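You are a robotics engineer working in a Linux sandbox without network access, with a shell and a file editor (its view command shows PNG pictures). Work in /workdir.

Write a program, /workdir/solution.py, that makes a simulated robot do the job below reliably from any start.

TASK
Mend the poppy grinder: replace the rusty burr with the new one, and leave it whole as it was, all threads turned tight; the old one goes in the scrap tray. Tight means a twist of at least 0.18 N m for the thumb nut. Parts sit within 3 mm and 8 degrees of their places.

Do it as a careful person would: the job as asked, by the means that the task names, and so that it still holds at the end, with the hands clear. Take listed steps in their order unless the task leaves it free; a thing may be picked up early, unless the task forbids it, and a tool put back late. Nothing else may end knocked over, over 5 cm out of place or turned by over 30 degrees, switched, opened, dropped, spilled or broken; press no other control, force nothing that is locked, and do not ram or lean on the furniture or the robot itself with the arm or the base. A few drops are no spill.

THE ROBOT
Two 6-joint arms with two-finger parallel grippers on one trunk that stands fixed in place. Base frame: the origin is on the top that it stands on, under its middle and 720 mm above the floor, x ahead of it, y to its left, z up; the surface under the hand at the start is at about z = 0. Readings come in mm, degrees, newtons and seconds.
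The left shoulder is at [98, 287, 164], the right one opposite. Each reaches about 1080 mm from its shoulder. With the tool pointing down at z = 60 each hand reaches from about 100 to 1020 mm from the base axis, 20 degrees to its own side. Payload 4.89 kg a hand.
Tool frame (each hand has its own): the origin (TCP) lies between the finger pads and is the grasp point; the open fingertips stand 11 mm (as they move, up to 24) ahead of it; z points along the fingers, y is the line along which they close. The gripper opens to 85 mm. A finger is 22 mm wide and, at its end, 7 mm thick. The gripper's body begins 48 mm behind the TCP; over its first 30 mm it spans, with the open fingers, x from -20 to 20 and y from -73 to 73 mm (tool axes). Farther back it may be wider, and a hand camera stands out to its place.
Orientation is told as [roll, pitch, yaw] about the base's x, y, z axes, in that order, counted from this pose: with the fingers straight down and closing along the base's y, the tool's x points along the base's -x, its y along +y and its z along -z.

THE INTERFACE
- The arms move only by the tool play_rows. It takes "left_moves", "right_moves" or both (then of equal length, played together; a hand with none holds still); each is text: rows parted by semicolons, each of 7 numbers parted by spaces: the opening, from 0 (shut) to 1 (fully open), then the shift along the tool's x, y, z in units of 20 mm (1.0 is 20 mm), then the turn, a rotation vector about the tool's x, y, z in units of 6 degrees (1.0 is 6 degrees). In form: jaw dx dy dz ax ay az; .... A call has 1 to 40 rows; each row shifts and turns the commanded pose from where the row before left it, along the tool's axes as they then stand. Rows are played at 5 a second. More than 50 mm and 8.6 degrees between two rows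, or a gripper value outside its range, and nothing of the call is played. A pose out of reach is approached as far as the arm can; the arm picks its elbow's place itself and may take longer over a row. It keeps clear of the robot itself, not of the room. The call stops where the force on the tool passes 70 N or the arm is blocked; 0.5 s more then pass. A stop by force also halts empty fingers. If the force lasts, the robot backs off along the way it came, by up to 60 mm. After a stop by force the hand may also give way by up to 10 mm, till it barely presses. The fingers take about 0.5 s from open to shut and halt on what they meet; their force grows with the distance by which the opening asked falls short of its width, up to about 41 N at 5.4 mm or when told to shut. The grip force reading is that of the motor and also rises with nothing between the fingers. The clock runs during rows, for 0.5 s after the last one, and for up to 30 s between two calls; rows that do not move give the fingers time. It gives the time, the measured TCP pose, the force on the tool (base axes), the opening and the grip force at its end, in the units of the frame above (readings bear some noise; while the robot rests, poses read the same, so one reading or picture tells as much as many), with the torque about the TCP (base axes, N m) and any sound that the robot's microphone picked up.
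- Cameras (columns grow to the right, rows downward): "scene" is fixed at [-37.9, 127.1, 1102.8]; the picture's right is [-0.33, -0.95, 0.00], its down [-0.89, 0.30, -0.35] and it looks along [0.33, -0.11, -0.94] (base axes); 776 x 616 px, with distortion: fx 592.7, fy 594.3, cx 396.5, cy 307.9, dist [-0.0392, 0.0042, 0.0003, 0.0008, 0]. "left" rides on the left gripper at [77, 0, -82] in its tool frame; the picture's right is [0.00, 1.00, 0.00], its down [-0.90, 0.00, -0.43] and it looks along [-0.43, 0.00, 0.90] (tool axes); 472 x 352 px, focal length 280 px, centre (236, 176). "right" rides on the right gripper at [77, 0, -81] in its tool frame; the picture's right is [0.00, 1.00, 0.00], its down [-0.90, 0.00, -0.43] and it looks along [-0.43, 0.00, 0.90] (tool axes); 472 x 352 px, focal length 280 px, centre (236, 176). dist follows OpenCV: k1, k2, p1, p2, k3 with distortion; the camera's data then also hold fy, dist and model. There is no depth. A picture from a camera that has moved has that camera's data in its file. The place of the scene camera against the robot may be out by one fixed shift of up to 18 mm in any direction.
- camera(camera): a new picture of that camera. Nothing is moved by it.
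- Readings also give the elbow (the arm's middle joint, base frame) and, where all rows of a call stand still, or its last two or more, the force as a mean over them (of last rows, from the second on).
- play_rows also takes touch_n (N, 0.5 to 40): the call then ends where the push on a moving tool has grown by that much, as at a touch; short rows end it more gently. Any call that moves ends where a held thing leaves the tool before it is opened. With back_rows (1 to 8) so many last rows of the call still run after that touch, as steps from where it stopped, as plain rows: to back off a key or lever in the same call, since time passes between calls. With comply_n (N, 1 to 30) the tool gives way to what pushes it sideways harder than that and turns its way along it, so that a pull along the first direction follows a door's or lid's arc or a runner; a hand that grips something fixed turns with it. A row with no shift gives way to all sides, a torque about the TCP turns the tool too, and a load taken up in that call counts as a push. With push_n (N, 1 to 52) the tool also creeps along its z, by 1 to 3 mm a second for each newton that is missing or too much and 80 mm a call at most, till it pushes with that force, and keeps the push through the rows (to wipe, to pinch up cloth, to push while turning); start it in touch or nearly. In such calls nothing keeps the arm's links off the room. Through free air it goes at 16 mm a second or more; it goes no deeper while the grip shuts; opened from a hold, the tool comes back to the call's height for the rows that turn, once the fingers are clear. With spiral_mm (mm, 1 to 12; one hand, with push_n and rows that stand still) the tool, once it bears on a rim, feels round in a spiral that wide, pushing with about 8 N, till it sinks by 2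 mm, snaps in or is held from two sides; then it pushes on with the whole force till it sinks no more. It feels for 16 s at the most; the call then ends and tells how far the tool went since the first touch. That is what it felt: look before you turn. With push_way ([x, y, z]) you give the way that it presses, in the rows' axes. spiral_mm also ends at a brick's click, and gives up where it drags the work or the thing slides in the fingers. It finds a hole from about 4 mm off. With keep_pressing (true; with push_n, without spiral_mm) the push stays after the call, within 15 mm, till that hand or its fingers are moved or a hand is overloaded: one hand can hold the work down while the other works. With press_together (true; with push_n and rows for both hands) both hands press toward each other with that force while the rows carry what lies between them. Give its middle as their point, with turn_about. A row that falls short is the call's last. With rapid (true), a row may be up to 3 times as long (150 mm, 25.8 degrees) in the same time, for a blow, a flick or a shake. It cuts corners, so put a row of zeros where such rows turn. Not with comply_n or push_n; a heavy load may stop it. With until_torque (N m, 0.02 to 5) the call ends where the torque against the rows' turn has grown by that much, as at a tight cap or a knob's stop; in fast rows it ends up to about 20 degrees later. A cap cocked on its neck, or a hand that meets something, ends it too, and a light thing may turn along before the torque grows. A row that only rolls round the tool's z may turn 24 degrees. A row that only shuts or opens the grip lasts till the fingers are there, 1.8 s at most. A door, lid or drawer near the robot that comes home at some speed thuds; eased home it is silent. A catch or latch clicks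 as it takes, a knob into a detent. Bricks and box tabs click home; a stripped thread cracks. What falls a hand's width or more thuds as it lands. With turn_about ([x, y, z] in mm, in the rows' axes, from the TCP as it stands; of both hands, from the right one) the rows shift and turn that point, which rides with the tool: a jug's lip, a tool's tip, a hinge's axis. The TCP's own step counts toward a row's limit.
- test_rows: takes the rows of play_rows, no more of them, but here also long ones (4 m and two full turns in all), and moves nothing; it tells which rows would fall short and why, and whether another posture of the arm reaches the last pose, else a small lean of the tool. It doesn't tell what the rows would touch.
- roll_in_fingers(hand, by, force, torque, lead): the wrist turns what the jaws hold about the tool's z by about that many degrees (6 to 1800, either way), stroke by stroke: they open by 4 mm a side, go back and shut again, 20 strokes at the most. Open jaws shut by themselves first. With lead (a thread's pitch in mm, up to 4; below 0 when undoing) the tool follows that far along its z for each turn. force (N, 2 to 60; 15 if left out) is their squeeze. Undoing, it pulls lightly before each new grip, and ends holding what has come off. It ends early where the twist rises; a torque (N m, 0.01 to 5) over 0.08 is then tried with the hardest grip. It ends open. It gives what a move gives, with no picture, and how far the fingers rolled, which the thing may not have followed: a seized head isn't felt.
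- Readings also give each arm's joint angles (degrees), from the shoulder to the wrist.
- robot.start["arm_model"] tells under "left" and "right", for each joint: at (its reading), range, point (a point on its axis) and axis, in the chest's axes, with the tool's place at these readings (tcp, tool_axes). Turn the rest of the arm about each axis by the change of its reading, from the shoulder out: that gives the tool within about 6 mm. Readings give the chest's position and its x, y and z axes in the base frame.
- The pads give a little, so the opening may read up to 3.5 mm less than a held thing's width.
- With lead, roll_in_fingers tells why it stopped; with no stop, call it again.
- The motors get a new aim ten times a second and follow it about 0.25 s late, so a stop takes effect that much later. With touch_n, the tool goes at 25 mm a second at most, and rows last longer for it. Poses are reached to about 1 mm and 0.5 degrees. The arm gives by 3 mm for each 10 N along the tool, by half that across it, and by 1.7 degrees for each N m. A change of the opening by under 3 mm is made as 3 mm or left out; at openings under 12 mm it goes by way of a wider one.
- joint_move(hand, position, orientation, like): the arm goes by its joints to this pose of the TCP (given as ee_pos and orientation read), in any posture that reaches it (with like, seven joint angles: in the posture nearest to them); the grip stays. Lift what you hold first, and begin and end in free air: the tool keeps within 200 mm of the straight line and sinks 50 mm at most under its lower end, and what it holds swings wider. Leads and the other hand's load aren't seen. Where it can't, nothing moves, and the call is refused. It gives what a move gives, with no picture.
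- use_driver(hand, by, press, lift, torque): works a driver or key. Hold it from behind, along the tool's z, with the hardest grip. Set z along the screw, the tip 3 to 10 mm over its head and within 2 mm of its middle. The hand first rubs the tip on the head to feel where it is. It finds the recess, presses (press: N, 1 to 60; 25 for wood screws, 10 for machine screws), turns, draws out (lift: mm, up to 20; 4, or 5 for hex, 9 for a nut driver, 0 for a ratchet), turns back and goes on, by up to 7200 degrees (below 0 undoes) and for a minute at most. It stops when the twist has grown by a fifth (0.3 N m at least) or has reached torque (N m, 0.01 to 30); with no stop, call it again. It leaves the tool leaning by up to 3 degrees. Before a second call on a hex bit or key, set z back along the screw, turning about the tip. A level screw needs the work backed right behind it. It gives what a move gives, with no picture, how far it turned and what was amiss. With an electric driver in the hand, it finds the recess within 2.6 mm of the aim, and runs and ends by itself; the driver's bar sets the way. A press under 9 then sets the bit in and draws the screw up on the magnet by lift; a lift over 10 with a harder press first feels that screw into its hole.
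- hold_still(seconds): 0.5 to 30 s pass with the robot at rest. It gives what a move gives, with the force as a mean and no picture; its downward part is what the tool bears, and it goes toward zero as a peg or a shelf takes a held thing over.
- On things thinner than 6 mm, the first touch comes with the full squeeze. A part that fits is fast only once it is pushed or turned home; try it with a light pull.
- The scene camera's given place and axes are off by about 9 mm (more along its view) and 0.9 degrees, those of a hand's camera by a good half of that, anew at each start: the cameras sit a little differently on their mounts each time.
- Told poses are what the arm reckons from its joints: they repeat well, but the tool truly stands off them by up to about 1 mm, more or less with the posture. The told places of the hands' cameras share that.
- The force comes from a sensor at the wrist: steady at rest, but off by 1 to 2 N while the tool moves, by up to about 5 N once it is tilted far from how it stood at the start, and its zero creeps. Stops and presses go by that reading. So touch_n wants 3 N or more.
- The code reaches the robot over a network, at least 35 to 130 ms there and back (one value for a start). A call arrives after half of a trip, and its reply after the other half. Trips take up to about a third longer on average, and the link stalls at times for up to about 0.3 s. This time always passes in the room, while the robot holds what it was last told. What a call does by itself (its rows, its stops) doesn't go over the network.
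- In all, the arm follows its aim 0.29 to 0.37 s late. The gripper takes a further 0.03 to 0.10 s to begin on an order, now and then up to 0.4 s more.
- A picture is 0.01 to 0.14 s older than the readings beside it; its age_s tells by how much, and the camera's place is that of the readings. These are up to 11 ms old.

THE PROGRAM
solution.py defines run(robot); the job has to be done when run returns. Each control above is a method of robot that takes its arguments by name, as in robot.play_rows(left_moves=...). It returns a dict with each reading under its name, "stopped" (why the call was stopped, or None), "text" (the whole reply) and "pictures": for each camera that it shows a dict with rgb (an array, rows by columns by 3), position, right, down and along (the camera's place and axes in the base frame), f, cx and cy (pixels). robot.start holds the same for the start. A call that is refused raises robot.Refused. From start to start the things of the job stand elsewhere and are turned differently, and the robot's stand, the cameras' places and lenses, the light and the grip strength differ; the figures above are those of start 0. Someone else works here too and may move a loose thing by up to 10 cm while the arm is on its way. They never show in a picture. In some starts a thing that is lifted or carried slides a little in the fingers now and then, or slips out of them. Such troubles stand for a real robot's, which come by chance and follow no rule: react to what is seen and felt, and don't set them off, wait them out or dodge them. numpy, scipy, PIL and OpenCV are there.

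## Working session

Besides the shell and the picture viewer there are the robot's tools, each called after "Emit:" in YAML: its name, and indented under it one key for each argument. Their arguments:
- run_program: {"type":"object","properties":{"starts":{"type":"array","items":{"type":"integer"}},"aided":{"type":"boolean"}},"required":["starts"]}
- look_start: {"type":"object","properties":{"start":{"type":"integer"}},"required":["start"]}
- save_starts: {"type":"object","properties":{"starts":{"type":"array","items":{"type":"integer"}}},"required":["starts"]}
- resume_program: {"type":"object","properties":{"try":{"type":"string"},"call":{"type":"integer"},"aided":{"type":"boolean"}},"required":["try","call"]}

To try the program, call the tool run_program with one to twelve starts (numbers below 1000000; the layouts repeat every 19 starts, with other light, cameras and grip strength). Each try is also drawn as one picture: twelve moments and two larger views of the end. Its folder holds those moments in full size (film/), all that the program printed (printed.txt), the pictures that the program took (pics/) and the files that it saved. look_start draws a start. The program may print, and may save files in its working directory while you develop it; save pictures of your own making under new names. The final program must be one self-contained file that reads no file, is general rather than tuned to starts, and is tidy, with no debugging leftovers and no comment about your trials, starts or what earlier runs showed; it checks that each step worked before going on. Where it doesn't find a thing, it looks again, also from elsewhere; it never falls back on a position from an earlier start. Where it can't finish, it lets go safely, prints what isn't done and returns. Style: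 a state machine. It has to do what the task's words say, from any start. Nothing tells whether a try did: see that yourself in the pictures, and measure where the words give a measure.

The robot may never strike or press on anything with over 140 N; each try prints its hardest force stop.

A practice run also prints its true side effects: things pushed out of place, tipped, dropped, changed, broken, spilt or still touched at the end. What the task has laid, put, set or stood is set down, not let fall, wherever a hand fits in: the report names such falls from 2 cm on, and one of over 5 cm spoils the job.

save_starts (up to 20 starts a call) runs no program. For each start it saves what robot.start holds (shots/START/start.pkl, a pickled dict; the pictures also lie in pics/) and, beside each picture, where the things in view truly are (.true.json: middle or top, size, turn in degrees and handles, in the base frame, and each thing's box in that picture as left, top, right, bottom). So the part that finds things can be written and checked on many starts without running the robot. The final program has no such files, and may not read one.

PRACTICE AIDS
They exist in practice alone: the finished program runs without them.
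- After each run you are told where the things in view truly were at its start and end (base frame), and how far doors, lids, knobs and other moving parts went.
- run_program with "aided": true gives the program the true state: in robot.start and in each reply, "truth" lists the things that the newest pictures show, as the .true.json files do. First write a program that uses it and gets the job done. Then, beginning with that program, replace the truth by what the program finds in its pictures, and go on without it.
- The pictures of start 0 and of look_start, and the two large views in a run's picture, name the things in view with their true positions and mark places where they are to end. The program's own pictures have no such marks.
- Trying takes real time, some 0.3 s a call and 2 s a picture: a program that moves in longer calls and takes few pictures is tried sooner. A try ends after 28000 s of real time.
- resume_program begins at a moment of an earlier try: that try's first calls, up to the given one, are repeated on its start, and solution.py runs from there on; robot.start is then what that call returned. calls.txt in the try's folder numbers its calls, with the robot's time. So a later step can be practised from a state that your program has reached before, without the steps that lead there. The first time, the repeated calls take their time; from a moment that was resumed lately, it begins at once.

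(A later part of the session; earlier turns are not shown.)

```bash
cd /workdir && cat src/30_view.py src/35_search.py src/40_parts.py
```

```text
# --------------------------------------------------------------------------
# Pictures and model fitting
# --------------------------------------------------------------------------

WAYS = 8


def ramp(x, zero, one):
    return np.clip((x - zero) / (one - zero), 0, 1)


def sample(image, u, v):
    return cv2.remap(image, u.astype(np.float32), v.astype(np.float32), cv2.INTER_LINEAR,
                     borderMode=cv2.BORDER_REPLICATE)


def pick(image, pixels):
    """The image's values at the nearest pixels."""
    u, v = np.clip(np.round(pixels), 0, np.array(image.shape[1::-1]) - 1).astype(int).T
    return image[v, u]


def colour_maps(rgb, free):
    """How much each pixel looks like each of the things' colours, 0 to 1."""
    r, g, b = np.log(cv2.GaussianBlur(rgb, (0, 0), 0.7) + 6).transpose(2, 0, 1)
    light = (r + g + b) / 3
    light -= np.median(light[free])
    violet = (r + b) / 2 - g
    grey = ramp(np.abs(r - b), 0.45, 0.3)
    red = ramp(r - g, 0.33, 0.45)
    closed = cv2.morphologyEx(light, cv2.MORPH_CLOSE, np.ones((21, 21), np.uint8))
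    return {
        "blue": ramp(b - g, 0.08, 0.18) * ramp(b - r, 0.1, 0.2),
        "red": red,
        "brass": ramp(g - b, 0.45, 0.7) * ramp(r - g, 0.45, 0.35),
        "black": np.maximum(ramp(light, -0.4, -0.9) * ramp(violet, -0.02, 0.03) * grey,
                            ramp(light, -1.4, -1.9) * (1 - red)),
        "steel": ramp(violet, 0.005, 0.03) * ramp(np.abs(r - b), 0.25, 0.15) * ramp(light, -1.5, -1.1),
        "hole": ramp(closed - light, 0.3, 0.8),
    }


def edge_maps(tone):
    """For each of the WAYS directions, how well an edge across it shows at each pixel."""
    gx = cv2.Sobel(tone, cv2.CV_32F, 1, 0, scale=0.125)
    gy = cv2.Sobel(tone, cv2.CV_32F, 0, 1, scale=0.125)
    xx, yy, xy = (gx * gx).mean(2), (gy * gy).mean(2), (gx * gy).mean(2)
    size, way = np.sqrt(xx + yy), 0.5 * np.arctan2(2 * xy, xx - yy)
    crest = size / (cv2.dilate(size, np.ones((3, 3), np.uint8)) + 1e-6)
    strength = size ** 2 / (size ** 2 + 0.022 ** 2) * crest ** 2
    return [strength * np.cos(way - k * np.pi / WAYS) ** 8 for k in range(WAYS)]


class Support(NamedTuple):
    """How well a picture bears a pose out, 0 to 1 each."""

    edges: float
    colour: float
    in_view: float

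    @property
    def score(self):
        return 0.6 * self.edges + 0.4 * self.colour


class Lens:
    """What is learnt about the hand camera: how it truly sits, and its colour cast."""

    def __init__(self):
        self.offset = Pose()
        self.gain = np.ones(3, np.float32)


class View:
    """A picture of the hand's camera. What lies behind the hulls in covers is left out."""

    def __init__(self, picture, hand, covers, lens, zoom=1.0):
        self.picture, self.hand, self.covers, self.lens = picture, hand, covers, lens
        self.rgb = cv2.resize(picture["rgb"], None, fx=zoom, fy=zoom, interpolation=cv2.INTER_AREA)
        self.f = picture["f"] * zoom
        self.centre = (np.array([picture["cx"], picture["cy"]]) + 0.5) * zoom - 0.5
        axes = np.column_stack([picture["right"], picture["down"], picture["along"]])
        self.told = Pose(picture["position"], Rotation.from_matrix(axes).as_matrix())
        self.tone = cv2.GaussianBlur(np.log(self.rgb.astype(np.float32) + 25), (0, 0), 0.7)
        self.free = np.zeros(self.rgb.shape[:2], np.uint8)
        self.free[2:-2, 2:-2] = 255
        self._cover(covers)

    def _cover(self, hulls):
        for corners in hulls:
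            pixels = np.round(np.clip(self.project(corners), -5e3, 5e3)).astype(np.int32)
            cv2.fillConvexPoly(self.free, cv2.convexHull(pixels), 0)

    @property
    def camera(self):
        return self.told @ self.lens.offset

    @cached_property
    def colours(self):
        return colour_maps(self.rgb.astype(np.float32) * self.lens.gain, self.free > 0)

    def without(self, hulls):
        view = copy(self)
        view.covers, view.free, view.colours = [*self.covers, *hulls], self.free.copy(), self.colours
        view._cover(hulls)
        return view

    def zoomed(self, zoom):
        return View(self.picture, self.hand, self.covers, self.lens, zoom)

    def project(self, points):
        c = self.camera.inverse()(points)
        return self.centre + self.f * c[..., :2] / np.maximum(c[..., 2:], 1.0)

    def scale(self, point):
        """Pixels to the millimetre at this point."""
        return self.f / max(self.camera.inverse()(point)[2], 1.0)

    def shows(self, pixels):
        return pick(self.free, pixels) > 250

    def outline(self, shape, pose):
        """The shape's edges in this picture: points, pixels, normals there, weights."""
        edges = shape.visible_edges(pose.inverse()(self.camera.p))
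        points = pose(edges[:, :3])
        pixels = self.project(points)
        along = self.project(points + edges[:, 3:6] @ pose.R.T) - pixels
        length = np.linalg.norm(along, axis=1) + 1e-9
        normals = along[:, ::-1] * [1, -1] / length[:, None]
        return points, pixels, normals, edges[:, 13] * length / self.scale(pose.p)

    def nearest_edges(self, pixels, normals, reach):
        """Along each normal: the distance to the likeliest edge, and how clear it is."""
        steps = np.arange(-reach - 1.5, reach + 1.6, 0.5)
        line = pixels[:, None] + normals[:, None] * steps[:, None]
        aside = (normals[:, ::-1] * [1, -1])[:, None]
        rows = [sample(self.tone, *(line + k * aside).transpose(2, 0, 1)) for k in (-1, 0, 1)]
        profile = sum(rows) / 3
        across = np.sqrt(((profile[:, 2:] - profile[:, :-2]) ** 2).mean(2))
        lengthwise = np.sqrt(((rows[2] - rows[0])[:, 1:-1] ** 2).mean(2)) / 2
        left, middle, right = across[:, :-2], across[:, 1:-1], across[:, 2:]
        clear = middle ** 2 / (middle ** 2 + 0.025 ** 2 + 3 * lengthwise[:, 1:-1] ** 2)
        clear *= (middle >= left) & (middle > right)
        steps = steps[2:-2]
        best = np.argmax(clear * middle ** 0.25 * np.exp(-0.7 * (steps / reach) ** 2), 1)
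        at = np.arange(len(best)), best
        bend = np.minimum(left[at] - 2 * middle[at] + right[at], -1e-9)
        nudge = np.clip(0.5 * (left[at] - right[at]) / bend, -1, 1)
        return steps[best] + 0.5 * nudge, clear[at]

    def misfit(self, shape, pose, reach):
        """Edge points, how far each is off in pixels, its pixels per mm of shift, its weight."""
        points, pixels, normals, weights = self.outline(shape, pose)
        keep = self.shows(pixels)
        if not keep.any():
            return np.zeros((0, 3)), np.zeros(0), np.zeros((0, 3)), np.zeros(0)
        points, pixels, normals = points[keep], pixels[keep], normals[keep]
        off, clear = self.nearest_edges(pixels, normals, reach)
        camera = self.camera
        depth = camera.inverse()(points)[:, 2:]
        slope = np.c_[normals * self.f, -np.sum(normals * (pixels - self.centre), 1)] / depth
        return points, off, slope @ camera.R.T, weights[keep] * clear

    def support(self, shape, pose):
        _, pixels, normals, weights = self.outline(shape, pose)
        shown = weights * self.shows(pixels)
        if shown.sum() < 3:
            return Support(0.0, 0.0, 0.0)
        off, clear = self.nearest_edges(pixels, normals, 1.5)
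        edges = shown @ (clear * np.exp(-0.5 * off ** 2)) / shown.sum()
        found = seen = 0.0
        for colour, points, shares in shape.visible_paint(pose.inverse()(self.camera.p)):
            spots = self.project(pose(points))
            shares = shares * self.shows(spots)
            found, seen = found + shares @ pick(self.colours[colour], spots), seen + shares.sum()
        return Support(edges, found / seen if seen else 0.0, shown.sum() / weights.sum())


def solve_robustly(jacobian, off, weights, prior, drift, tolerance):
    """Least squares that ignores stray edges. prior: 1 / spread; drift: way come so far."""
    step = np.zeros(len(prior))
    for _ in range(4):
        w = weights / (1 + ((off - jacobian @ step) / tolerance) ** 2) ** 2
        step = np.linalg.solve((jacobian.T * w) @ jacobian + np.diag(prior ** 2),
                               (jacobian.T * w) @ off - prior ** 2 * drift)
    return step


def motion_jacobian(points, slope, frame):
    """Pixels per mm of shift and per degree of turn, along and about the frame's axes."""
    return np.c_[slope @ frame.R, np.radians(np.cross(points - frame.p, slope)) @ frame.R]


def nudged(pose, step):
    return pose @ Pose(step[:3], rotation(step[3:]))


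def fit(shape, pose, views, spread, reaches=(4, 3, 2, 1.5), level=False):
    """Move the pose onto the pictures' edges. spread bounds shift and turn, in its own axes or,
    with level, in the base's."""
    prior, drift = 1 / np.array(spread, float), np.zeros(6)
    for reach in reaches:
        points, off, slope, weights = map(
            np.concatenate, zip(*(view.misfit(shape, pose, reach) for view in views)))
        frame = Pose(pose.p) if level else pose
        step = solve_robustly(motion_jacobian(points, slope, frame), off, weights, prior, drift,
                              0.6 * reach)
        pose, drift = nudged(frame, step) @ frame.inverse() @ pose, drift + step
    return pose


def calibrate(shape, pose, views, lens):
    """Fit a standing thing's pose and the camera's seat together to views from all round."""
    prior = 1 / np.array([50, 50, 0.05, 0.05, 0.05, 20, 5, 5, 8, 0.5, 0.5, 0.5])
    drift = np.zeros(12)
    for reach in (12, 10, 8, 6, 4, 3, 2, 2, 1.5):
        rows = []
        for view in views:
            points, off, slope, weights = view.misfit(shape, pose, reach)
            rows.append((np.c_[motion_jacobian(points, slope, pose),
                               -motion_jacobian(points, slope, view.camera)], off, weights))
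        step = solve_robustly(*map(np.concatenate, zip(*rows)), prior, drift, 0.6 * reach)
        pose, lens.offset = nudged(pose, step[:6]), nudged(lens.offset, step[6:])
        drift += step
    return pose


class Scanner:
    """Slides a shape over a coarse copy of a view to find where it might be."""

    UNSEEN = 0.15

    def __init__(self, view, middle):
        self.view = view = view.zoomed(min(1.0, 0.85 / view.scale(middle)))
        edges = [cv2.GaussianBlur(cv2.dilate(image, np.ones((3, 3), np.uint8)), (0, 0), 0.8)
                 for image in edge_maps(view.tone)]
        self.busy = np.max(edges, 0) * (view.free > 0)
        self.layers = {colour: WAYS + k for k, colour in enumerate(view.colours)}
        self.maps = np.array(edges + [cv2.blur(image, (3, 3)) for image in view.colours.values()],
                             np.float32)
        self.maps[:, view.free == 0] = self.UNSEEN

    def scores(self, shape, pose, shifts):
        """The evidence of edges and colours for the pose, moved by each of the shifts."""
        view, camera = self.view, self.view.camera
        points, _, normals, weights = view.outline(shape, pose)
        ways = np.round(np.arctan2(normals[:, 1], normals[:, 0]) * WAYS / np.pi).astype(int) % WAYS
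        every = slice(None, None, 1 + len(points) // 70)
        edges = [(points[every], ways[every], weights[every])]
        paint = [(pose(spots), np.full(len(spots), self.layers[colour]), shares)
                 for colour, spots, shares in shape.visible_paint(pose.inverse()(camera.p))]
        _, height, width = self.maps.shape
        evidence = []
        for terms in (edges, paint):
            points, layers, weights = map(np.concatenate, zip(*terms))
            x, y, z = (camera.inverse()(points).T[:, None].astype(np.float32)
                       + (shifts @ camera.R).T[:, :, None].astype(np.float32))
            z = np.float32(view.f) / np.maximum(z, 1)
            u = np.clip(x * z + float(view.centre[0] + 0.5), 0, width - 1).astype(np.int32)
            v = np.clip(y * z + float(view.centre[1] + 0.5), 0, height - 1).astype(np.int32)
            evidence.append(self.maps[layers, v, u] @ weights / (weights.sum() + 1e-9))
        return Support(*evidence, 1.0).score

    def best(self, shape, poses, shifts, count):
        """For the count likeliest of the poses: the score and the pose at its best shift."""
        found = []
        for pose in poses:
            scores = self.scores(shape, pose, shifts)
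            found.append((scores.max(), Pose(shifts[scores.argmax()]) @ pose))
        return sorted(found, key=lambda entry: -entry[0])[:count]

    def candidates(self, shape, rests, places, count):
        """The likeliest poses of the shape, resting in one of these ways on one of the places."""
        view = self.view
        if len(places):
            span = 1 + round(shape.size * view.scale(places.mean(0)))
            pixels = view.project(places + 15 * EZ)
            keep = pick(cv2.blur(self.busy, (span, span)), pixels) > 0.08
            if shape.cue:
                cue = view.colours[shape.cue] * (view.free > 0)
                keep &= pick(cv2.blur(cue.astype(np.float32), (span, span)), pixels) > 0.012
            places = places[keep]
        if not len(places):
            return []
        size = 0.3 * np.linalg.norm(view.camera.p - places.mean(0))
        cells = np.floor((places - places.min(0)) / size) @ [1, 1000, 0]
        found = []
        for cell in np.unique(cells):
            group = places[cells == cell]
            middle = group.mean(0)
            found += self.best(shape, [Pose(middle) @ rest for rest in rests], group - middle, 3)
        return [pose for _, pose in sorted(found, key=lambda entry: -entry[0])[:count]]


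def grid(middle, radius, step=2.5):
    """Points on a level grid, within the radius of the middle."""
    ticks = np.arange(-radius, radius + 0.1, step)
    x, y = (axis.ravel() for axis in np.meshgrid(ticks, ticks))
    return (np.c_[x, y, np.zeros(len(x))] + middle)[np.hypot(x, y) <= radius]


# --------------------------------------------------------------------------
# The things of the job. Each one's origin is the middle of its underside;
# the grinder's is under its post, with x along the crank.
# --------------------------------------------------------------------------

BOARD = (-220, 220, -80, 230)
BOARD_TOP = 12.0
INSTRUCTIONS = ((255, 720), (150, 420), (0, 270))   # the room of their stand, beside the board
PLATE = (-74.7, 74.7, -69.5, 59.5)
PLATE_TOP = 25.6
HOPPER = 52.3           # its radius
DISH = ((20, 23.5, 49.5), (52, 61.5, 76.5))     # radii in the hopper, and the heights there
POST_TOP = 112.0
KNOB = 85.3             # how far out the crank's knob is
PITCH = 1.25
TRAY = (-47, 47, -40, 40)
TRAY_FLOOR = 4.0
ALL, OVERHANG, POST = slice(None), slice(3, None), slice(-1, None)   # of the grinder's pieces
UNSEEN = (0, 0, 0)      # the weights of a piece that only hides others and stands in the way


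def lathed(*profile, x=0.0, sides=28):
    """The outlines of a round piece, from pairs of radius and height."""
    return [circle(radius, z, x, sides) for radius, z in profile]


def grinder_shape():
    """Its pieces are the plate, the housing, the spout, two for the hopper, and the post."""
    shape = Shape(4, "blue")
    shape.piece(*(rectangle(*PLATE, z, 19.6) for z in (BOARD_TOP, PLATE_TOP)), creases=False)
    shape.piece(*lathed((34, PLATE_TOP), (34, 60)), weights=UNSEEN)
    shape.piece(*(rectangle(-14, 14, 30, 62, z) for z in (PLATE_TOP, 45)), weights=UNSEEN)
    shape.piece(*lathed((34, 60), (43, 67)), weights=UNSEEN)
    shape.piece(*lathed((43, 67), (HOPPER, 74.1), sides=72), weights=(0, 0, 2))
    shape.piece(*lathed((4, 52), (4, POST_TOP), sides=8), weights=UNSEEN)
    return shape.spot("blue", [(x, y, PLATE_TOP) for x in (-64, 64) for y in (-58, -35, 25, 48)])


def whole_grinder_shape():
    shape = grinder_shape()
    shape.piece(*lathed((15.2, 77), (15.2, 89)), weights=UNSEEN)
    shape.piece(*lathed((16, 106), (16, 118)), weights=(0, 1, 3), creases=False)
    shape.line(circle(4.5, 118, sides=12), weight=2)
    shape.piece(*(rectangle(0, 90, -7, 7, z) for z in (80, 87)), weights=UNSEEN)
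    shape.piece(*lathed((11.4, 94), (11.4, 113), x=KNOB), weights=UNSEEN)
    return shape.spot("red", circle(4, 114, KNOB, 3), weight=0.5)


def tray_shape():
    shape = Shape(4, "steel")
    shape.piece(*(rectangle(-49.5, 49.5, -42, 42, z, 11) for z in (0, 21)), weights=(0, 0, 1))
    shape.line(rectangle(-47.5, 47.5, -40, 40, 21, 9))
    walls = [box((-50, 50), (38, 42), (0, 22)), box((46, 50), (-42, 42), (0, 22))]
    shape.hulls = [wall * [side, side, 1] for wall in walls for side in (-1, 1)]
    return shape.spot("steel", rectangle(-25, 25, -18, 18, 21, 12)[::2])


def ring_shape(radius, low, high, bore, colour):
    shape = Shape(2, colour).piece(*lathed((radius, low), (radius, high)), colour=colour)
    for z, normal in ((high, EZ), (low, -EZ)):
        shape.line(circle(bore, z, sides=14), normal)
        shape.spot(colour, circle((radius + bore) / 2, z, sides=10), normal)
    return shape


def collar_shape():
    shape = ring_shape(12, 1.4, 12.6, 4.7, "brass")
    shape.hulls.append(circle(11, 0))
    return shape


def nut_shape():
    shape = ring_shape(16, 3.9, 16.2, 4.4, "black")
    shape.piece(*lathed((8.3, 0), (8.3, 3.9)), weights=(0.5, 1, 0))
    return shape.line(circle(4.4, 0, sides=14), -EZ)


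def crank_shape():
    shape = Shape(2.5, "red").piece(*lathed((15.2, 0), (15.2, 12)))
    for z, normal in ((12, EZ), (0, -EZ)):
        shape.line(hexagon(16.6, z), normal).spot("steel", circle(12.5, z, sides=8), normal, 0.3)
    shape.piece(*(rectangle(12, 92, -6.3, 6.3, z, 4) for z in (5.5, 10.8)), weights=(0.6, 0, 0.6),
                creases=False)
    shape.piece(*lathed((7.5, 10.8), (11.4, 17), (11.4, 34.5), (9.2, 38), x=KNOB, sides=16),
                creases=False, colour="red")
    shape.hulls.append(circle(5, 0, KNOB, 8))
    return shape.spot("red", circle(5, 38, KNOB, 4))


def burr_shape(colour):
    shape = Shape(2, colour)
    shape.piece(*lathed((20.5, 0), (22, 4.5), (13.6, 25.5)), weights=(0.7, 1, 0), colour=colour)
    shape.piece(*lathed((11.8, 25.5), (11.8, 38.3)), weights=(0.5, 1, 1), colour=colour)
    shape.piece(hexagon(16.1, 38.3), hexagon(16.1, 49.1), weights=(0.5, 1, 1), facets=True)
    for z, normal in ((49.1, EZ), (0, -EZ)):
        shape.line(circle(4.4, z, sides=14), normal, 2).spot("hole", circle(1, z, sides=3), normal)
    return shape.spot(colour or "steel", circle(6.5, 49.1, sides=6), weight=0.5)


def mounted_burr_shape(colour):
    """What shows of a burr that sits on the post, down in the hopper."""
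    shape = Shape(1.5).piece(*lathed((11.8, 25.5), (11.8, 38.3)), weights=(0, 1, 1))
    shape.piece(hexagon(16.1, 38.3), hexagon(16.1, 49.1), weights=(0.7, 1, 1), facets=True)
    shape.piece(*lathed((4.2, 49.1), (4.2, 73), sides=12), weights=(1, 0, 0))
    return shape.spot(colour or "steel", circle(6.5, 49.1, sides=8))


class Thing:
    """Something loose. It looks the same after a turn by period; 0 means round.
    falls are the rotation vectors to the other ways in which it can lie on level ground."""

    def __init__(self, name, shape, period, falls=()):
        self.name, self.shape, self.period, self.falls = name, shape, period, falls
        self.pose = None        # None while it is held or lost
        self.last_place = None

    def middle(self, pose):
        return pose(self.shape.middle)

    def note(self, pose):
        self.pose, self.last_place = pose, self.middle(pose)

    def turned(self, R, period=360):
        """Its resting poses for R, turned about the vertical in fine enough steps."""
        step = min(20.0, 900 / self.shape.size)
        return [self.shape.resting(about_z(yaw) @ R) for yaw in np.arange(0, period or 1, step)]

    def upright(self):
        return self.turned(np.eye(3), self.period)

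    def fallen(self):
        return [rest for fall in self.falls for rest in self.turned(rotation(fall))]

    def tumbled(self):
        """Its poses when it is propped up in any way."""
        if self.period == 360:
            turns = [rotation(EY * pitch) @ rotation(EX * roll)
                     for pitch in (-30, -10, 10, 30) for roll in range(0, 360, 45)]
        else:
            turns = [rotation(EY * tilt) for tilt in range(15, 180, 17)]
        return [rest for R in turns for rest in self.turned(R)]

    def levelled(self, R):
        """The rotation nearest to R in which it can lie on level ground."""
        ups = [EZ] + [rotation(fall)[2] for fall in self.falls]
        if self.period < 360:
            ups = [about_z(heading(R[2]) - heading(up)) @ up for up in ups]
        return tipping(R @ max(ups, key=lambda up: up @ R[2])).T @ R


class Part(Thing):
    """A part of the grinder.

    seat: its height on the post. grip, width: the height of the TCP over its
    origin and the opening when it is held upright, with the hand turned by
    twist against it. handle, girth: where it is taken to be set upright.
    pinches: other places to take it by, each with its line of closing and width.
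    """

    def __init__(self, name, shape, period, seat, grip, width, twist, handle, girth, falls, pinches,
                 mounted_shape=None):
        super().__init__(name, shape, period, falls)
        self.seat, self.grip, self.width, self.twist = seat, grip, width, twist
        self.handle, self.girth, self.pinches = vec(*handle), girth, pinches
        self.mounted_shape = mounted_shape or shape


def burr(name, colour):
    return Part(name, burr_shape(colour), 60, seat=39, grip=63, width=16, twist=30,
                handle=(0, 0, 39.5), girth=23.5, falls=[EY * 105],
                pinches=[((0, 0, 24.5), EZ, 48.5)], mounted_shape=mounted_burr_shape(colour))


def crank():
    return Part("crank", crank_shape(), 360, seat=77, grip=25, width=30.5, twist=180,
                handle=(KNOB, 0, 27), girth=22.5,
                falls=[EX * 90, EX * -90, EX * 73, EX * -73, EY * 163],
                pinches=[((0, 0, 6), EZ, 12), ((0, 0, 6), EY, 30.5), ((45, 0, 8), EZ, 5),
                         ((45, 0, 8), EY, 12.5)])


def collar():
    return Part("collar", collar_shape(), 0, seat=89, grip=25.7, width=23, twist=0,
                handle=(0, 0, 6.5), girth=23, falls=[EY * 90], pinches=[((0, 0, 6.5), EZ, 12.3)])


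def thumb_nut():
    return Part("thumb nut", nut_shape(), 0, seat=102, grip=24.7, width=30.7, twist=0,
                handle=(0, 0, 10), girth=30.7, falls=[EY * 90, EY * 180],
                pinches=[((0, 0, 8), EZ, 15.7)])
```

```bash
cd /workdir && cat src/45_world.py src/50_arm.py
```

```text
# --------------------------------------------------------------------------
# What is known of the bench, and how things are found on it
# --------------------------------------------------------------------------

FREE, HELD = 8.0, 0.02      # spreads of a fit, in mm or degrees


class Sighting(NamedTuple):
    pose: Pose
    support: Support
    score: float
    weakest: float      # the support of the edges in the view that has least of it


def sighting(shape, pose, views, handicap=0.0):
    supports = np.array([view.support(shape, pose) for view in views])
    support = Support(*supports.mean(0))
    score = support.score - 0.3 * max(0, 0.7 - support.in_view) - handicap
    return Sighting(pose, support, score, supports[:, 0].min())


def likeliest(sightings):
    return max(sightings, key=lambda found: found.score, default=None)


def credible(found):
    return (found is not None and found.score > 0.5 and found.support.edges > 0.4
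            and found.support.in_view > 0.4)


def beyond(points, extent):
    """How far each point lies outside a rectangle; below 0 inside it."""
    x, y = points[..., 0], points[..., 1]
    x0, x1, y0, y1 = extent
    return np.max([x0 - x, x - x1, y0 - y, y - y1], 0)


class Bench:
    def __init__(self):
        self.lens = Lens()
        self.body, self.whole = grinder_shape(), whole_grinder_shape()
        self.grinder = None
        self.board = None       # the board's frame: the grinder's as it stood at first
        self.tray = Thing("scrap tray", tray_shape(), 180)
        self.old_burr, self.new_burr = burr("rusty burr", "red"), burr("new burr", None)
        self.crank, self.collar, self.nut = crank(), collar(), thumb_nut()
        self.things = [self.tray, self.old_burr, self.new_burr, self.crank, self.collar, self.nut]
        self.bumps = []         # hulls round places where something unforeseen was touched

    def beyond_board(self, points):
        return beyond(self.board.inverse()(points), BOARD)

    def on_board(self, points, margin=0.0):
        return self.beyond_board(points) < -margin

    def in_tray(self, points, margin=0.0):
        return beyond(self.tray.pose.inverse()(points), TRAY) < -margin

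    def is_scrapped(self):
        """Whether the rusty burr, as last seen, is down in the tray."""
        place = self.old_burr.middle(self.old_burr.pose)
        return bool(self.in_tray(place, 8)) and place[2] < self.tray.pose.p[2] + 38

    def from_post(self, points):
        return np.linalg.norm((points - self.grinder.p)[..., :2], axis=-1)

    def ground(self, points, thing, hopper=False):
        """The height of what the thing would stand on at these points; hopper counts that in."""
        if thing is self.tray:
            return np.where(self.on_board(points, -15), BOARD_TOP, 0.0)
        height = np.where(self.on_board(points), BOARD_TOP, 0.0)
        height = np.where(beyond(self.grinder.inverse()(points), PLATE) < 0, PLATE_TOP, height)
        if self.tray.pose is not None:
            height = np.where(self.in_tray(points), self.tray.pose.p[2] + TRAY_FLOOR, height)
        if hopper:
            out = self.from_post(points)
            height = np.where(out < HOPPER, np.interp(out, *DISH), height)
        return height

    def in_hopper(self, thing, pose):
        corners = pose(thing.shape.corners)
        over = corners[self.from_post(corners) < HOPPER - 4]
        return bool(np.any(over[:, 2] > self.ground(over, thing, hopper=True)))

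    def way_out(self, part, pose):
        """The level shift that brings a part out from under the hopper, if it lies there."""
        nearest = min(pose(part.shape.corners), key=self.from_post)
        lack = 0 if self.in_hopper(part, pose) else max(0, HOPPER + 8 - self.from_post(nearest))
        return lack * unit(at_height(nearest - self.grinder.p, 0))

    def hulls(self, but=(), grinder=ALL):
        """The corners of each convex piece that stands on the bench; of the grinder, of these."""
        hulls = [thing.pose(hull) for thing in self.things
                 if thing.pose is not None and thing not in but for hull in thing.shape.hulls]
        return hulls + [self.grinder(hull) for hull in self.body.hulls[grinder]]

    def no_go(self):
        return [self.board(box(*INSTRUCTIONS))]

    def unhidden(self, thing, view, height, hopper=False):
        """The view without what stands higher than this and so may hide the thing."""
        hulls = self.hulls(but=(thing, self.tray), grinder=POST if hopper else OVERHANG)
        return view.without([hull for hull in hulls if hull[:, 2].max() > height])

    @staticmethod
    def spot_grinder(shape, views, middle, radius, yaws):
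        rests = [standing((0, 0, 0), yaw) for yaw in yaws]
        poses = Scanner(views[0], middle).candidates(shape, rests, grid(middle, radius, 3), 4)
        spread = [FREE, FREE, FREE if len(views) == 1 else HELD, HELD, HELD, FREE]
        poses = [fit(shape, pose, views, spread, (5, 5, 4, 3, 2, 1.5)) for pose in poses]
        return likeliest(sighting(shape, pose, views) for pose in poses)

    def learn_colour_cast(self, view):
        """Set the gains that make the board grey."""
        points = grid(self.board((0, 75, BOARD_TOP)), 200, 15)
        pixels = view.project(points[self.on_board(points, 10)])
        colour = np.median(pick(view.rgb, pixels[view.shows(pixels)]), 0)
        self.lens.gain = (colour.mean() / colour).astype(np.float32)

    def spot(self, thing, view, middle, radius):
        """The likeliest pose of a loose thing within the radius of the middle."""
        found = []
        for poses in self.suggestions(thing, view, at_height(middle, 0), radius):
            found += [self.settle(thing, pose, [view]) for pose in poses]
            found = [entry for entry in found if not self.mistaken(thing, entry.pose, view)]
            if any(entry.support.edges > 0.6 and entry.score > 0.72 for entry in found):
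                break
        return likeliest(found)

    def suggestions(self, thing, view, middle, radius):
        """Lists of rough poses: upright, tipped over the board's edge, fallen, propped up."""
        scanner = Scanner(self.unhidden(thing, view, 0), middle + 25 * EZ)
        points = grid(middle, radius)
        places = points[self.on_board(points, -250) & (self.from_post(points) > 40)]
        places += self.ground(places, thing)[:, None] * EZ
        yield scanner.candidates(thing.shape, thing.upright(), places, 6)
        if thing.period <= 60:
            brink = points[self.on_board(points, -25) & ~self.on_board(points, 20)]
            tipped = [thing.shape.resting(self.board.R @ about_z(way) @ rotation(EY * tilt))
                      for way in range(0, 360, 90) for tilt in (22, 34)]
            yield scanner.candidates(thing.shape, tipped, brink, 6)
        if thing.falls:
            yield scanner.candidates(thing.shape, thing.fallen(), places, 6)
            if radius < 60:
                yield self.propped(thing, view, middle, points)

    def propped(self, thing, view, middle, points):
        """The likeliest poses of a thing that leans on something over one of these points."""
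        hopper = self.from_post(middle) < HOPPER + 0.3 * thing.shape.size
        middle = at_height(middle, self.ground(middle, thing, hopper))
        scanner = Scanner(self.unhidden(thing, view, middle[2] + 14, hopper), middle)
        found = []
        for rest in thing.tumbled():
            corners = rest(thing.shape.corners[::5])
            heights = (self.ground(points[:, None] + corners, thing, hopper) - corners[:, 2]).max(1)
            shifts = points + heights[:, None] * EZ - middle
            found += scanner.best(thing.shape, [Pose(middle) @ rest], shifts, 1)
        return [pose for _, pose in sorted(found, key=lambda entry: -entry[0])[:12]]

    def mistaken(self, thing, pose, view):
        """Whether what looks like the new burr is the rusty one."""
        pixels = view.project(pose(box((-5, 5), (-5, 5), (10, 20, 30))))
        return thing is self.new_burr and pick(view.colours["red"], pixels).mean() > 0.5

    def clearance(self, thing, pose):
        """How far the thing has to sink to touch the ground; its rim may overlap a step."""
        corners, middle = pose(thing.shape.corners), thing.middle(pose)
        footing = middle + (0.0 if thing is self.tray else 0.8) * (corners - middle)
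        return np.min(corners[:, 2] - self.ground(footing, thing, self.in_hopper(thing, pose)))

    def lies_flat(self, thing, pose):
        askew = np.linalg.norm(rotation_vector(thing.levelled(pose.R) @ pose.R.T))
        return askew < 3 and abs(self.clearance(thing, pose)) < 2.5 and not self.in_hopper(thing, pose)

    def settle(self, thing, pose, views):
        """Fit a loose thing; one that lies flat keeps its height and its tilt. It counts against
        a pose that it is on its side, isn't flat, hovers or is sunk."""
        hopper, flat = self.in_hopper(thing, pose), self.lies_flat(thing, pose)
        views = [self.unhidden(thing, view, thing.middle(pose)[2], hopper) for view in views]
        if flat:
            turn = FREE if thing.period or pose.slant > 3 else HELD
            pose = fit(thing.shape, self.laid_flat(thing, pose, views[0].camera.p), views,
                       [FREE, FREE, HELD, HELD, HELD, turn], level=True)
        else:
            pose = fit(thing.shape, pose, views, [3, 3, 3, 3, 3, FREE if thing.period else HELD])
        handicap = 0.02 * (pose.slant > 45) + 0.04 * (not flat)
        handicap += 0.02 * np.clip(abs(self.clearance(thing, pose)) - 2, 0, 3)
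        return sighting(thing.shape, pose, views, handicap)

    def laid_flat(self, thing, pose, eye):
        """The pose on level ground that looks most like this one from the eye."""
        middle = thing.middle(pose)
        pose = Pose(middle, thing.levelled(pose.R)) @ Pose(-thing.shape.middle)
        return Pose((middle - eye) * self.clearance(thing, pose) / (eye - middle)[2]) @ pose

    def refine(self, thing, pose, views):
        """The best fit of a loose thing to several views, from a pose that is nearly right."""
        eye, middle = views[0].camera.p, thing.middle(pose)
        poses = [pose]
        if thing is self.nut:
            poses.append(pose @ Pose(thing.handle, rotation(EY * 180)) @ Pose(-thing.handle))
        starts = [Pose(along * unit(eye - middle)) @ pose for pose in poses for along in range(-12, 13, 6)]
        starts += [self.laid_flat(thing, pose, eye) for pose in poses]
        turns = (0, 15, 30, 45) if thing.period == 60 else (0,)
        return likeliest(self.settle(thing, start @ standing((0, 0, 0), turn), views)
                         for start in starts for turn in turns)

    def spot_on_post(self, part, view, yaw):
        """The likeliest pose of a part that is threaded on the post, turned about so."""
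        turns = {0: [0], 60: range(-30, 30, 12), 360: range(-40, 41, 5)}[part.period]
        droops = (0, 6) if part is self.crank else (0,)
        poses = [Pose(at_height(self.grinder.p, part.seat), about_z(yaw + turn) @ rotation(EY * droop))
                 for turn in turns for droop in droops]
        shifts = np.arange(-1, POST_TOP + 2 - part.seat)[:, None] * EZ
        spread = [0.5, 0.5, 3, 0.7, 2 if part is self.crank else 0.7, FREE if part.period else HELD]
        shape = part.mounted_shape
        scanner = Scanner(view, poses[0].p)
        starts = scanner.best(shape, poses, shifts[1:3], 5) + scanner.best(shape, poses, shifts, 3)
        fits = [fit(shape, pose, [view], spread) for _, pose in starts]
        return likeliest(sighting(shape, pose, [view], 0.0 if pose.p[2] < part.seat + 4 else 0.08)
                         for pose in fits)

    @staticmethod
    def spot_in_hand(part, view, expected):
        """The likeliest pose of a held part, which may have slid or swung between the pads."""
        pinch = Pose((0, 0, -15))
        swings = [view.hand @ pinch @ Pose(R=rotation(EY * swing)) @ pinch.inverse() @ expected
                  for swing in range(-12, 13, 4)]
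        slides = np.arange(-14, 10.1)[:, None] * EZ
        found = Scanner(view, swings[0].p).best(part.shape, swings, slides, 3)
        spread = [0.3, 0.3, 3, 0.8, 0.8, 1 if part.period else HELD]
        return likeliest(
            sighting(part.shape, fit(part.shape, start, [view], spread), [view], handicap)
            for start, handicap in [(view.hand @ expected, 0.0)] + [(pose, 0.05) for _, pose in found])


# --------------------------------------------------------------------------
# Moving an arm
# --------------------------------------------------------------------------

FULL_OPENING = 85.0
WRIST_RANGE = 158.0


class Arm:
    """Moves are queued as rows and then played; aim is the pose that they lead to."""

    def __init__(self, robot, side):
        self.robot, self.side, self.reading = robot, side, robot.start
        self.base = vec(*robot.start["arm_model"][side]["point"][0])
        self.opening = min(self.gap, FULL_OPENING)
        self.aim, self.rows = self.hand, []

    def read(self, name):
        return np.array(self.reading[f"{self.side}_{name}"], float)

    @property
    def gap(self):
        return float(self.read("finger_gap"))

    @property
    def hand(self):
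        turn = Rotation.from_euler("xyz", self.read("orientation"), degrees=True)
        return Pose(self.read("ee_pos"), turn.as_matrix())

    def stance(self, pose):
        """For a pose of the hand: the way that the arm points, and how far it is stretched."""
        wrist = pose((0, 0, 242))
        out = math.sqrt(max(apart(wrist, self.base) ** 2 - 133 ** 2, 0))
        aside = math.degrees(math.atan2(133, out)) * (1 if self.side == "left" else -1)
        return heading(wrist - self.base) + aside, math.hypot(out - 100, wrist[2] - 164)

    def twist(self, pose):
        """How far the wrist is rolled in this pose."""
        return wrap(pose.yaw - self.stance(pose)[0])

    def twisted(self, p, twist):
        """The upright pose at this point in which the wrist is rolled by twist."""
        return standing(p, self.stance(Pose(p))[0] + twist)

    def reaches(self, pose):
        off_mast = min(apart(pose(point), (0, 0)) - radius for point, radius in
                       (((0, 0, 0), 95), ((0, 0, 60), 120), ((0, 0, 242), 130), (CAMERA, 80)))
        return (200 < self.stance(pose)[1] < 805 and off_mast > 0
                and abs(self.twist(pose)) < WRIST_RANGE + 2 - 0.7 * pose.tilt)

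    def path(self, start, goal, stride=40.0):
        """Poses a row apart, from start to goal. Roll that can't be done on the way comes first."""
        yaw, last_yaw = (self.stance(pose)[0] + self.twist(pose) for pose in (start, goal))
        lean, last_lean = (rotation_vector(tipping(pose.axis)) for pose in (start, goal))
        swing = np.linalg.norm(last_lean - lean)
        count = math.ceil(max(np.linalg.norm(goal.p - start.p) / stride, swing / 6, 1))
        spare = 8.2 * count - swing
        roll = last_yaw - yaw - np.clip(last_yaw - yaw, -spare, spare)
        poses, yaw = self.rolls(start, roll), yaw + roll
        for u in np.linspace(0, 1, count + 1)[1:]:
            turn = rotation(lean + u * (last_lean - lean)) @ about_z(yaw + u * (last_yaw - yaw))
            poses.append(Pose(start.p + u * (goal.p - start.p), turn))
        return poses

    @staticmethod
    def rolls(start, by, stride=23.5):
        count = math.ceil(abs(by) / stride)
        return [start @ standing((0, 0, 0), angle) for angle in np.linspace(0, by, count + 1)[1:]]

    def follow(self, poses):
        for pose in poses:
            step = self.aim.inverse() @ pose
            row = (self.opening / FULL_OPENING, *FINGERS_DOWN @ step.p / 20,
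                   *FINGERS_DOWN @ rotation_vector(step.R) / 6)
            self.rows.append(" ".join(f"{value:.5f}" for value in row))
            self.aim = pose
        return self

    def to(self, goal, stride=40.0):
        return self.follow(self.path(self.aim, goal, stride))

    def shift(self, way, stride=40.0):
        return self.to(Pose(way) @ self.aim, stride)

    def rise(self, by, stride=40.0):
        return self.shift(by * EZ, stride)

    def roll(self, by, stride=23.5):
        return self.follow(self.rolls(self.aim, by, stride))

    def orbit(self, point, by, stride=8.0):
        """Turn about the vertical through this point."""
        offset = Pose(-point) @ self.aim
        return self.follow([turn @ offset for turn in self.rolls(Pose(point), by, stride)])

    def wait(self, rows):
        return self.follow([self.aim] * rows)

    def open(self, gap, rows=2):
        self.opening = min(gap, FULL_OPENING)
        return self.wait(rows)

    def close(self):
        return self.open(0, 1)

    def play(self, **options):
        """Play the queued rows. True if they ended at the touch or twist that options ask for."""
        rows, self.rows = self.rows, []
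        for first in range(0, len(rows), 40):
            moves = {f"{self.side}_moves": "; ".join(rows[first:first + 40])}
            try:
                self.reading = self.robot.play_rows(**moves, **options)
            except self.robot.Refused as refusal:
                self.aim = self.hand
                raise Trouble(str(refusal)) from refusal
            stopped = self.reading["stopped"]
            if stopped or "push_n" in options:
                self.aim = self.hand
            if stopped and (not options or "left the tool" in stopped):
                raise Trouble(stopped)
            if stopped:
                return True
        if np.linalg.norm(self.hand.p - self.aim.p) > 12:
            self.aim = self.hand
            raise Trouble("the arm fell short of its aim")
        return False

    def take_bearings(self):
        """In free air the hand is where it was told to be; set aim right if it has drifted."""
        drift = self.aim.inverse() @ self.hand
        if np.linalg.norm(drift.p) > 2.5 or np.linalg.norm(rotation_vector(drift.R)) > 0.8:
            self.aim = self.hand

    def go_exactly(self, goal, point=(0, 0, 0)):
        """Go to a pose in free air and make up for the way by which this point is off."""
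        self.to(goal, 20).wait(2).play()
        error = goal(point) - self.hand(point)
        if apart(error, (0, 0)) > 0.5:
            self.shift(0.8 * error).wait(2).play()

    def twist_tight(self, torque, lead):
        """Turn what lies between the fingers clockwise. True if the twist rose to this torque."""
        try:
            self.reading = self.robot.roll_in_fingers(hand=self.side, by=120, torque=torque, lead=lead)
        except self.robot.Refused as refusal:
            raise Trouble(str(refusal)) from refusal
        self.aim, self.opening = self.hand, self.gap
        return "the torque asked for" in (self.reading["stopped"] or "")
```

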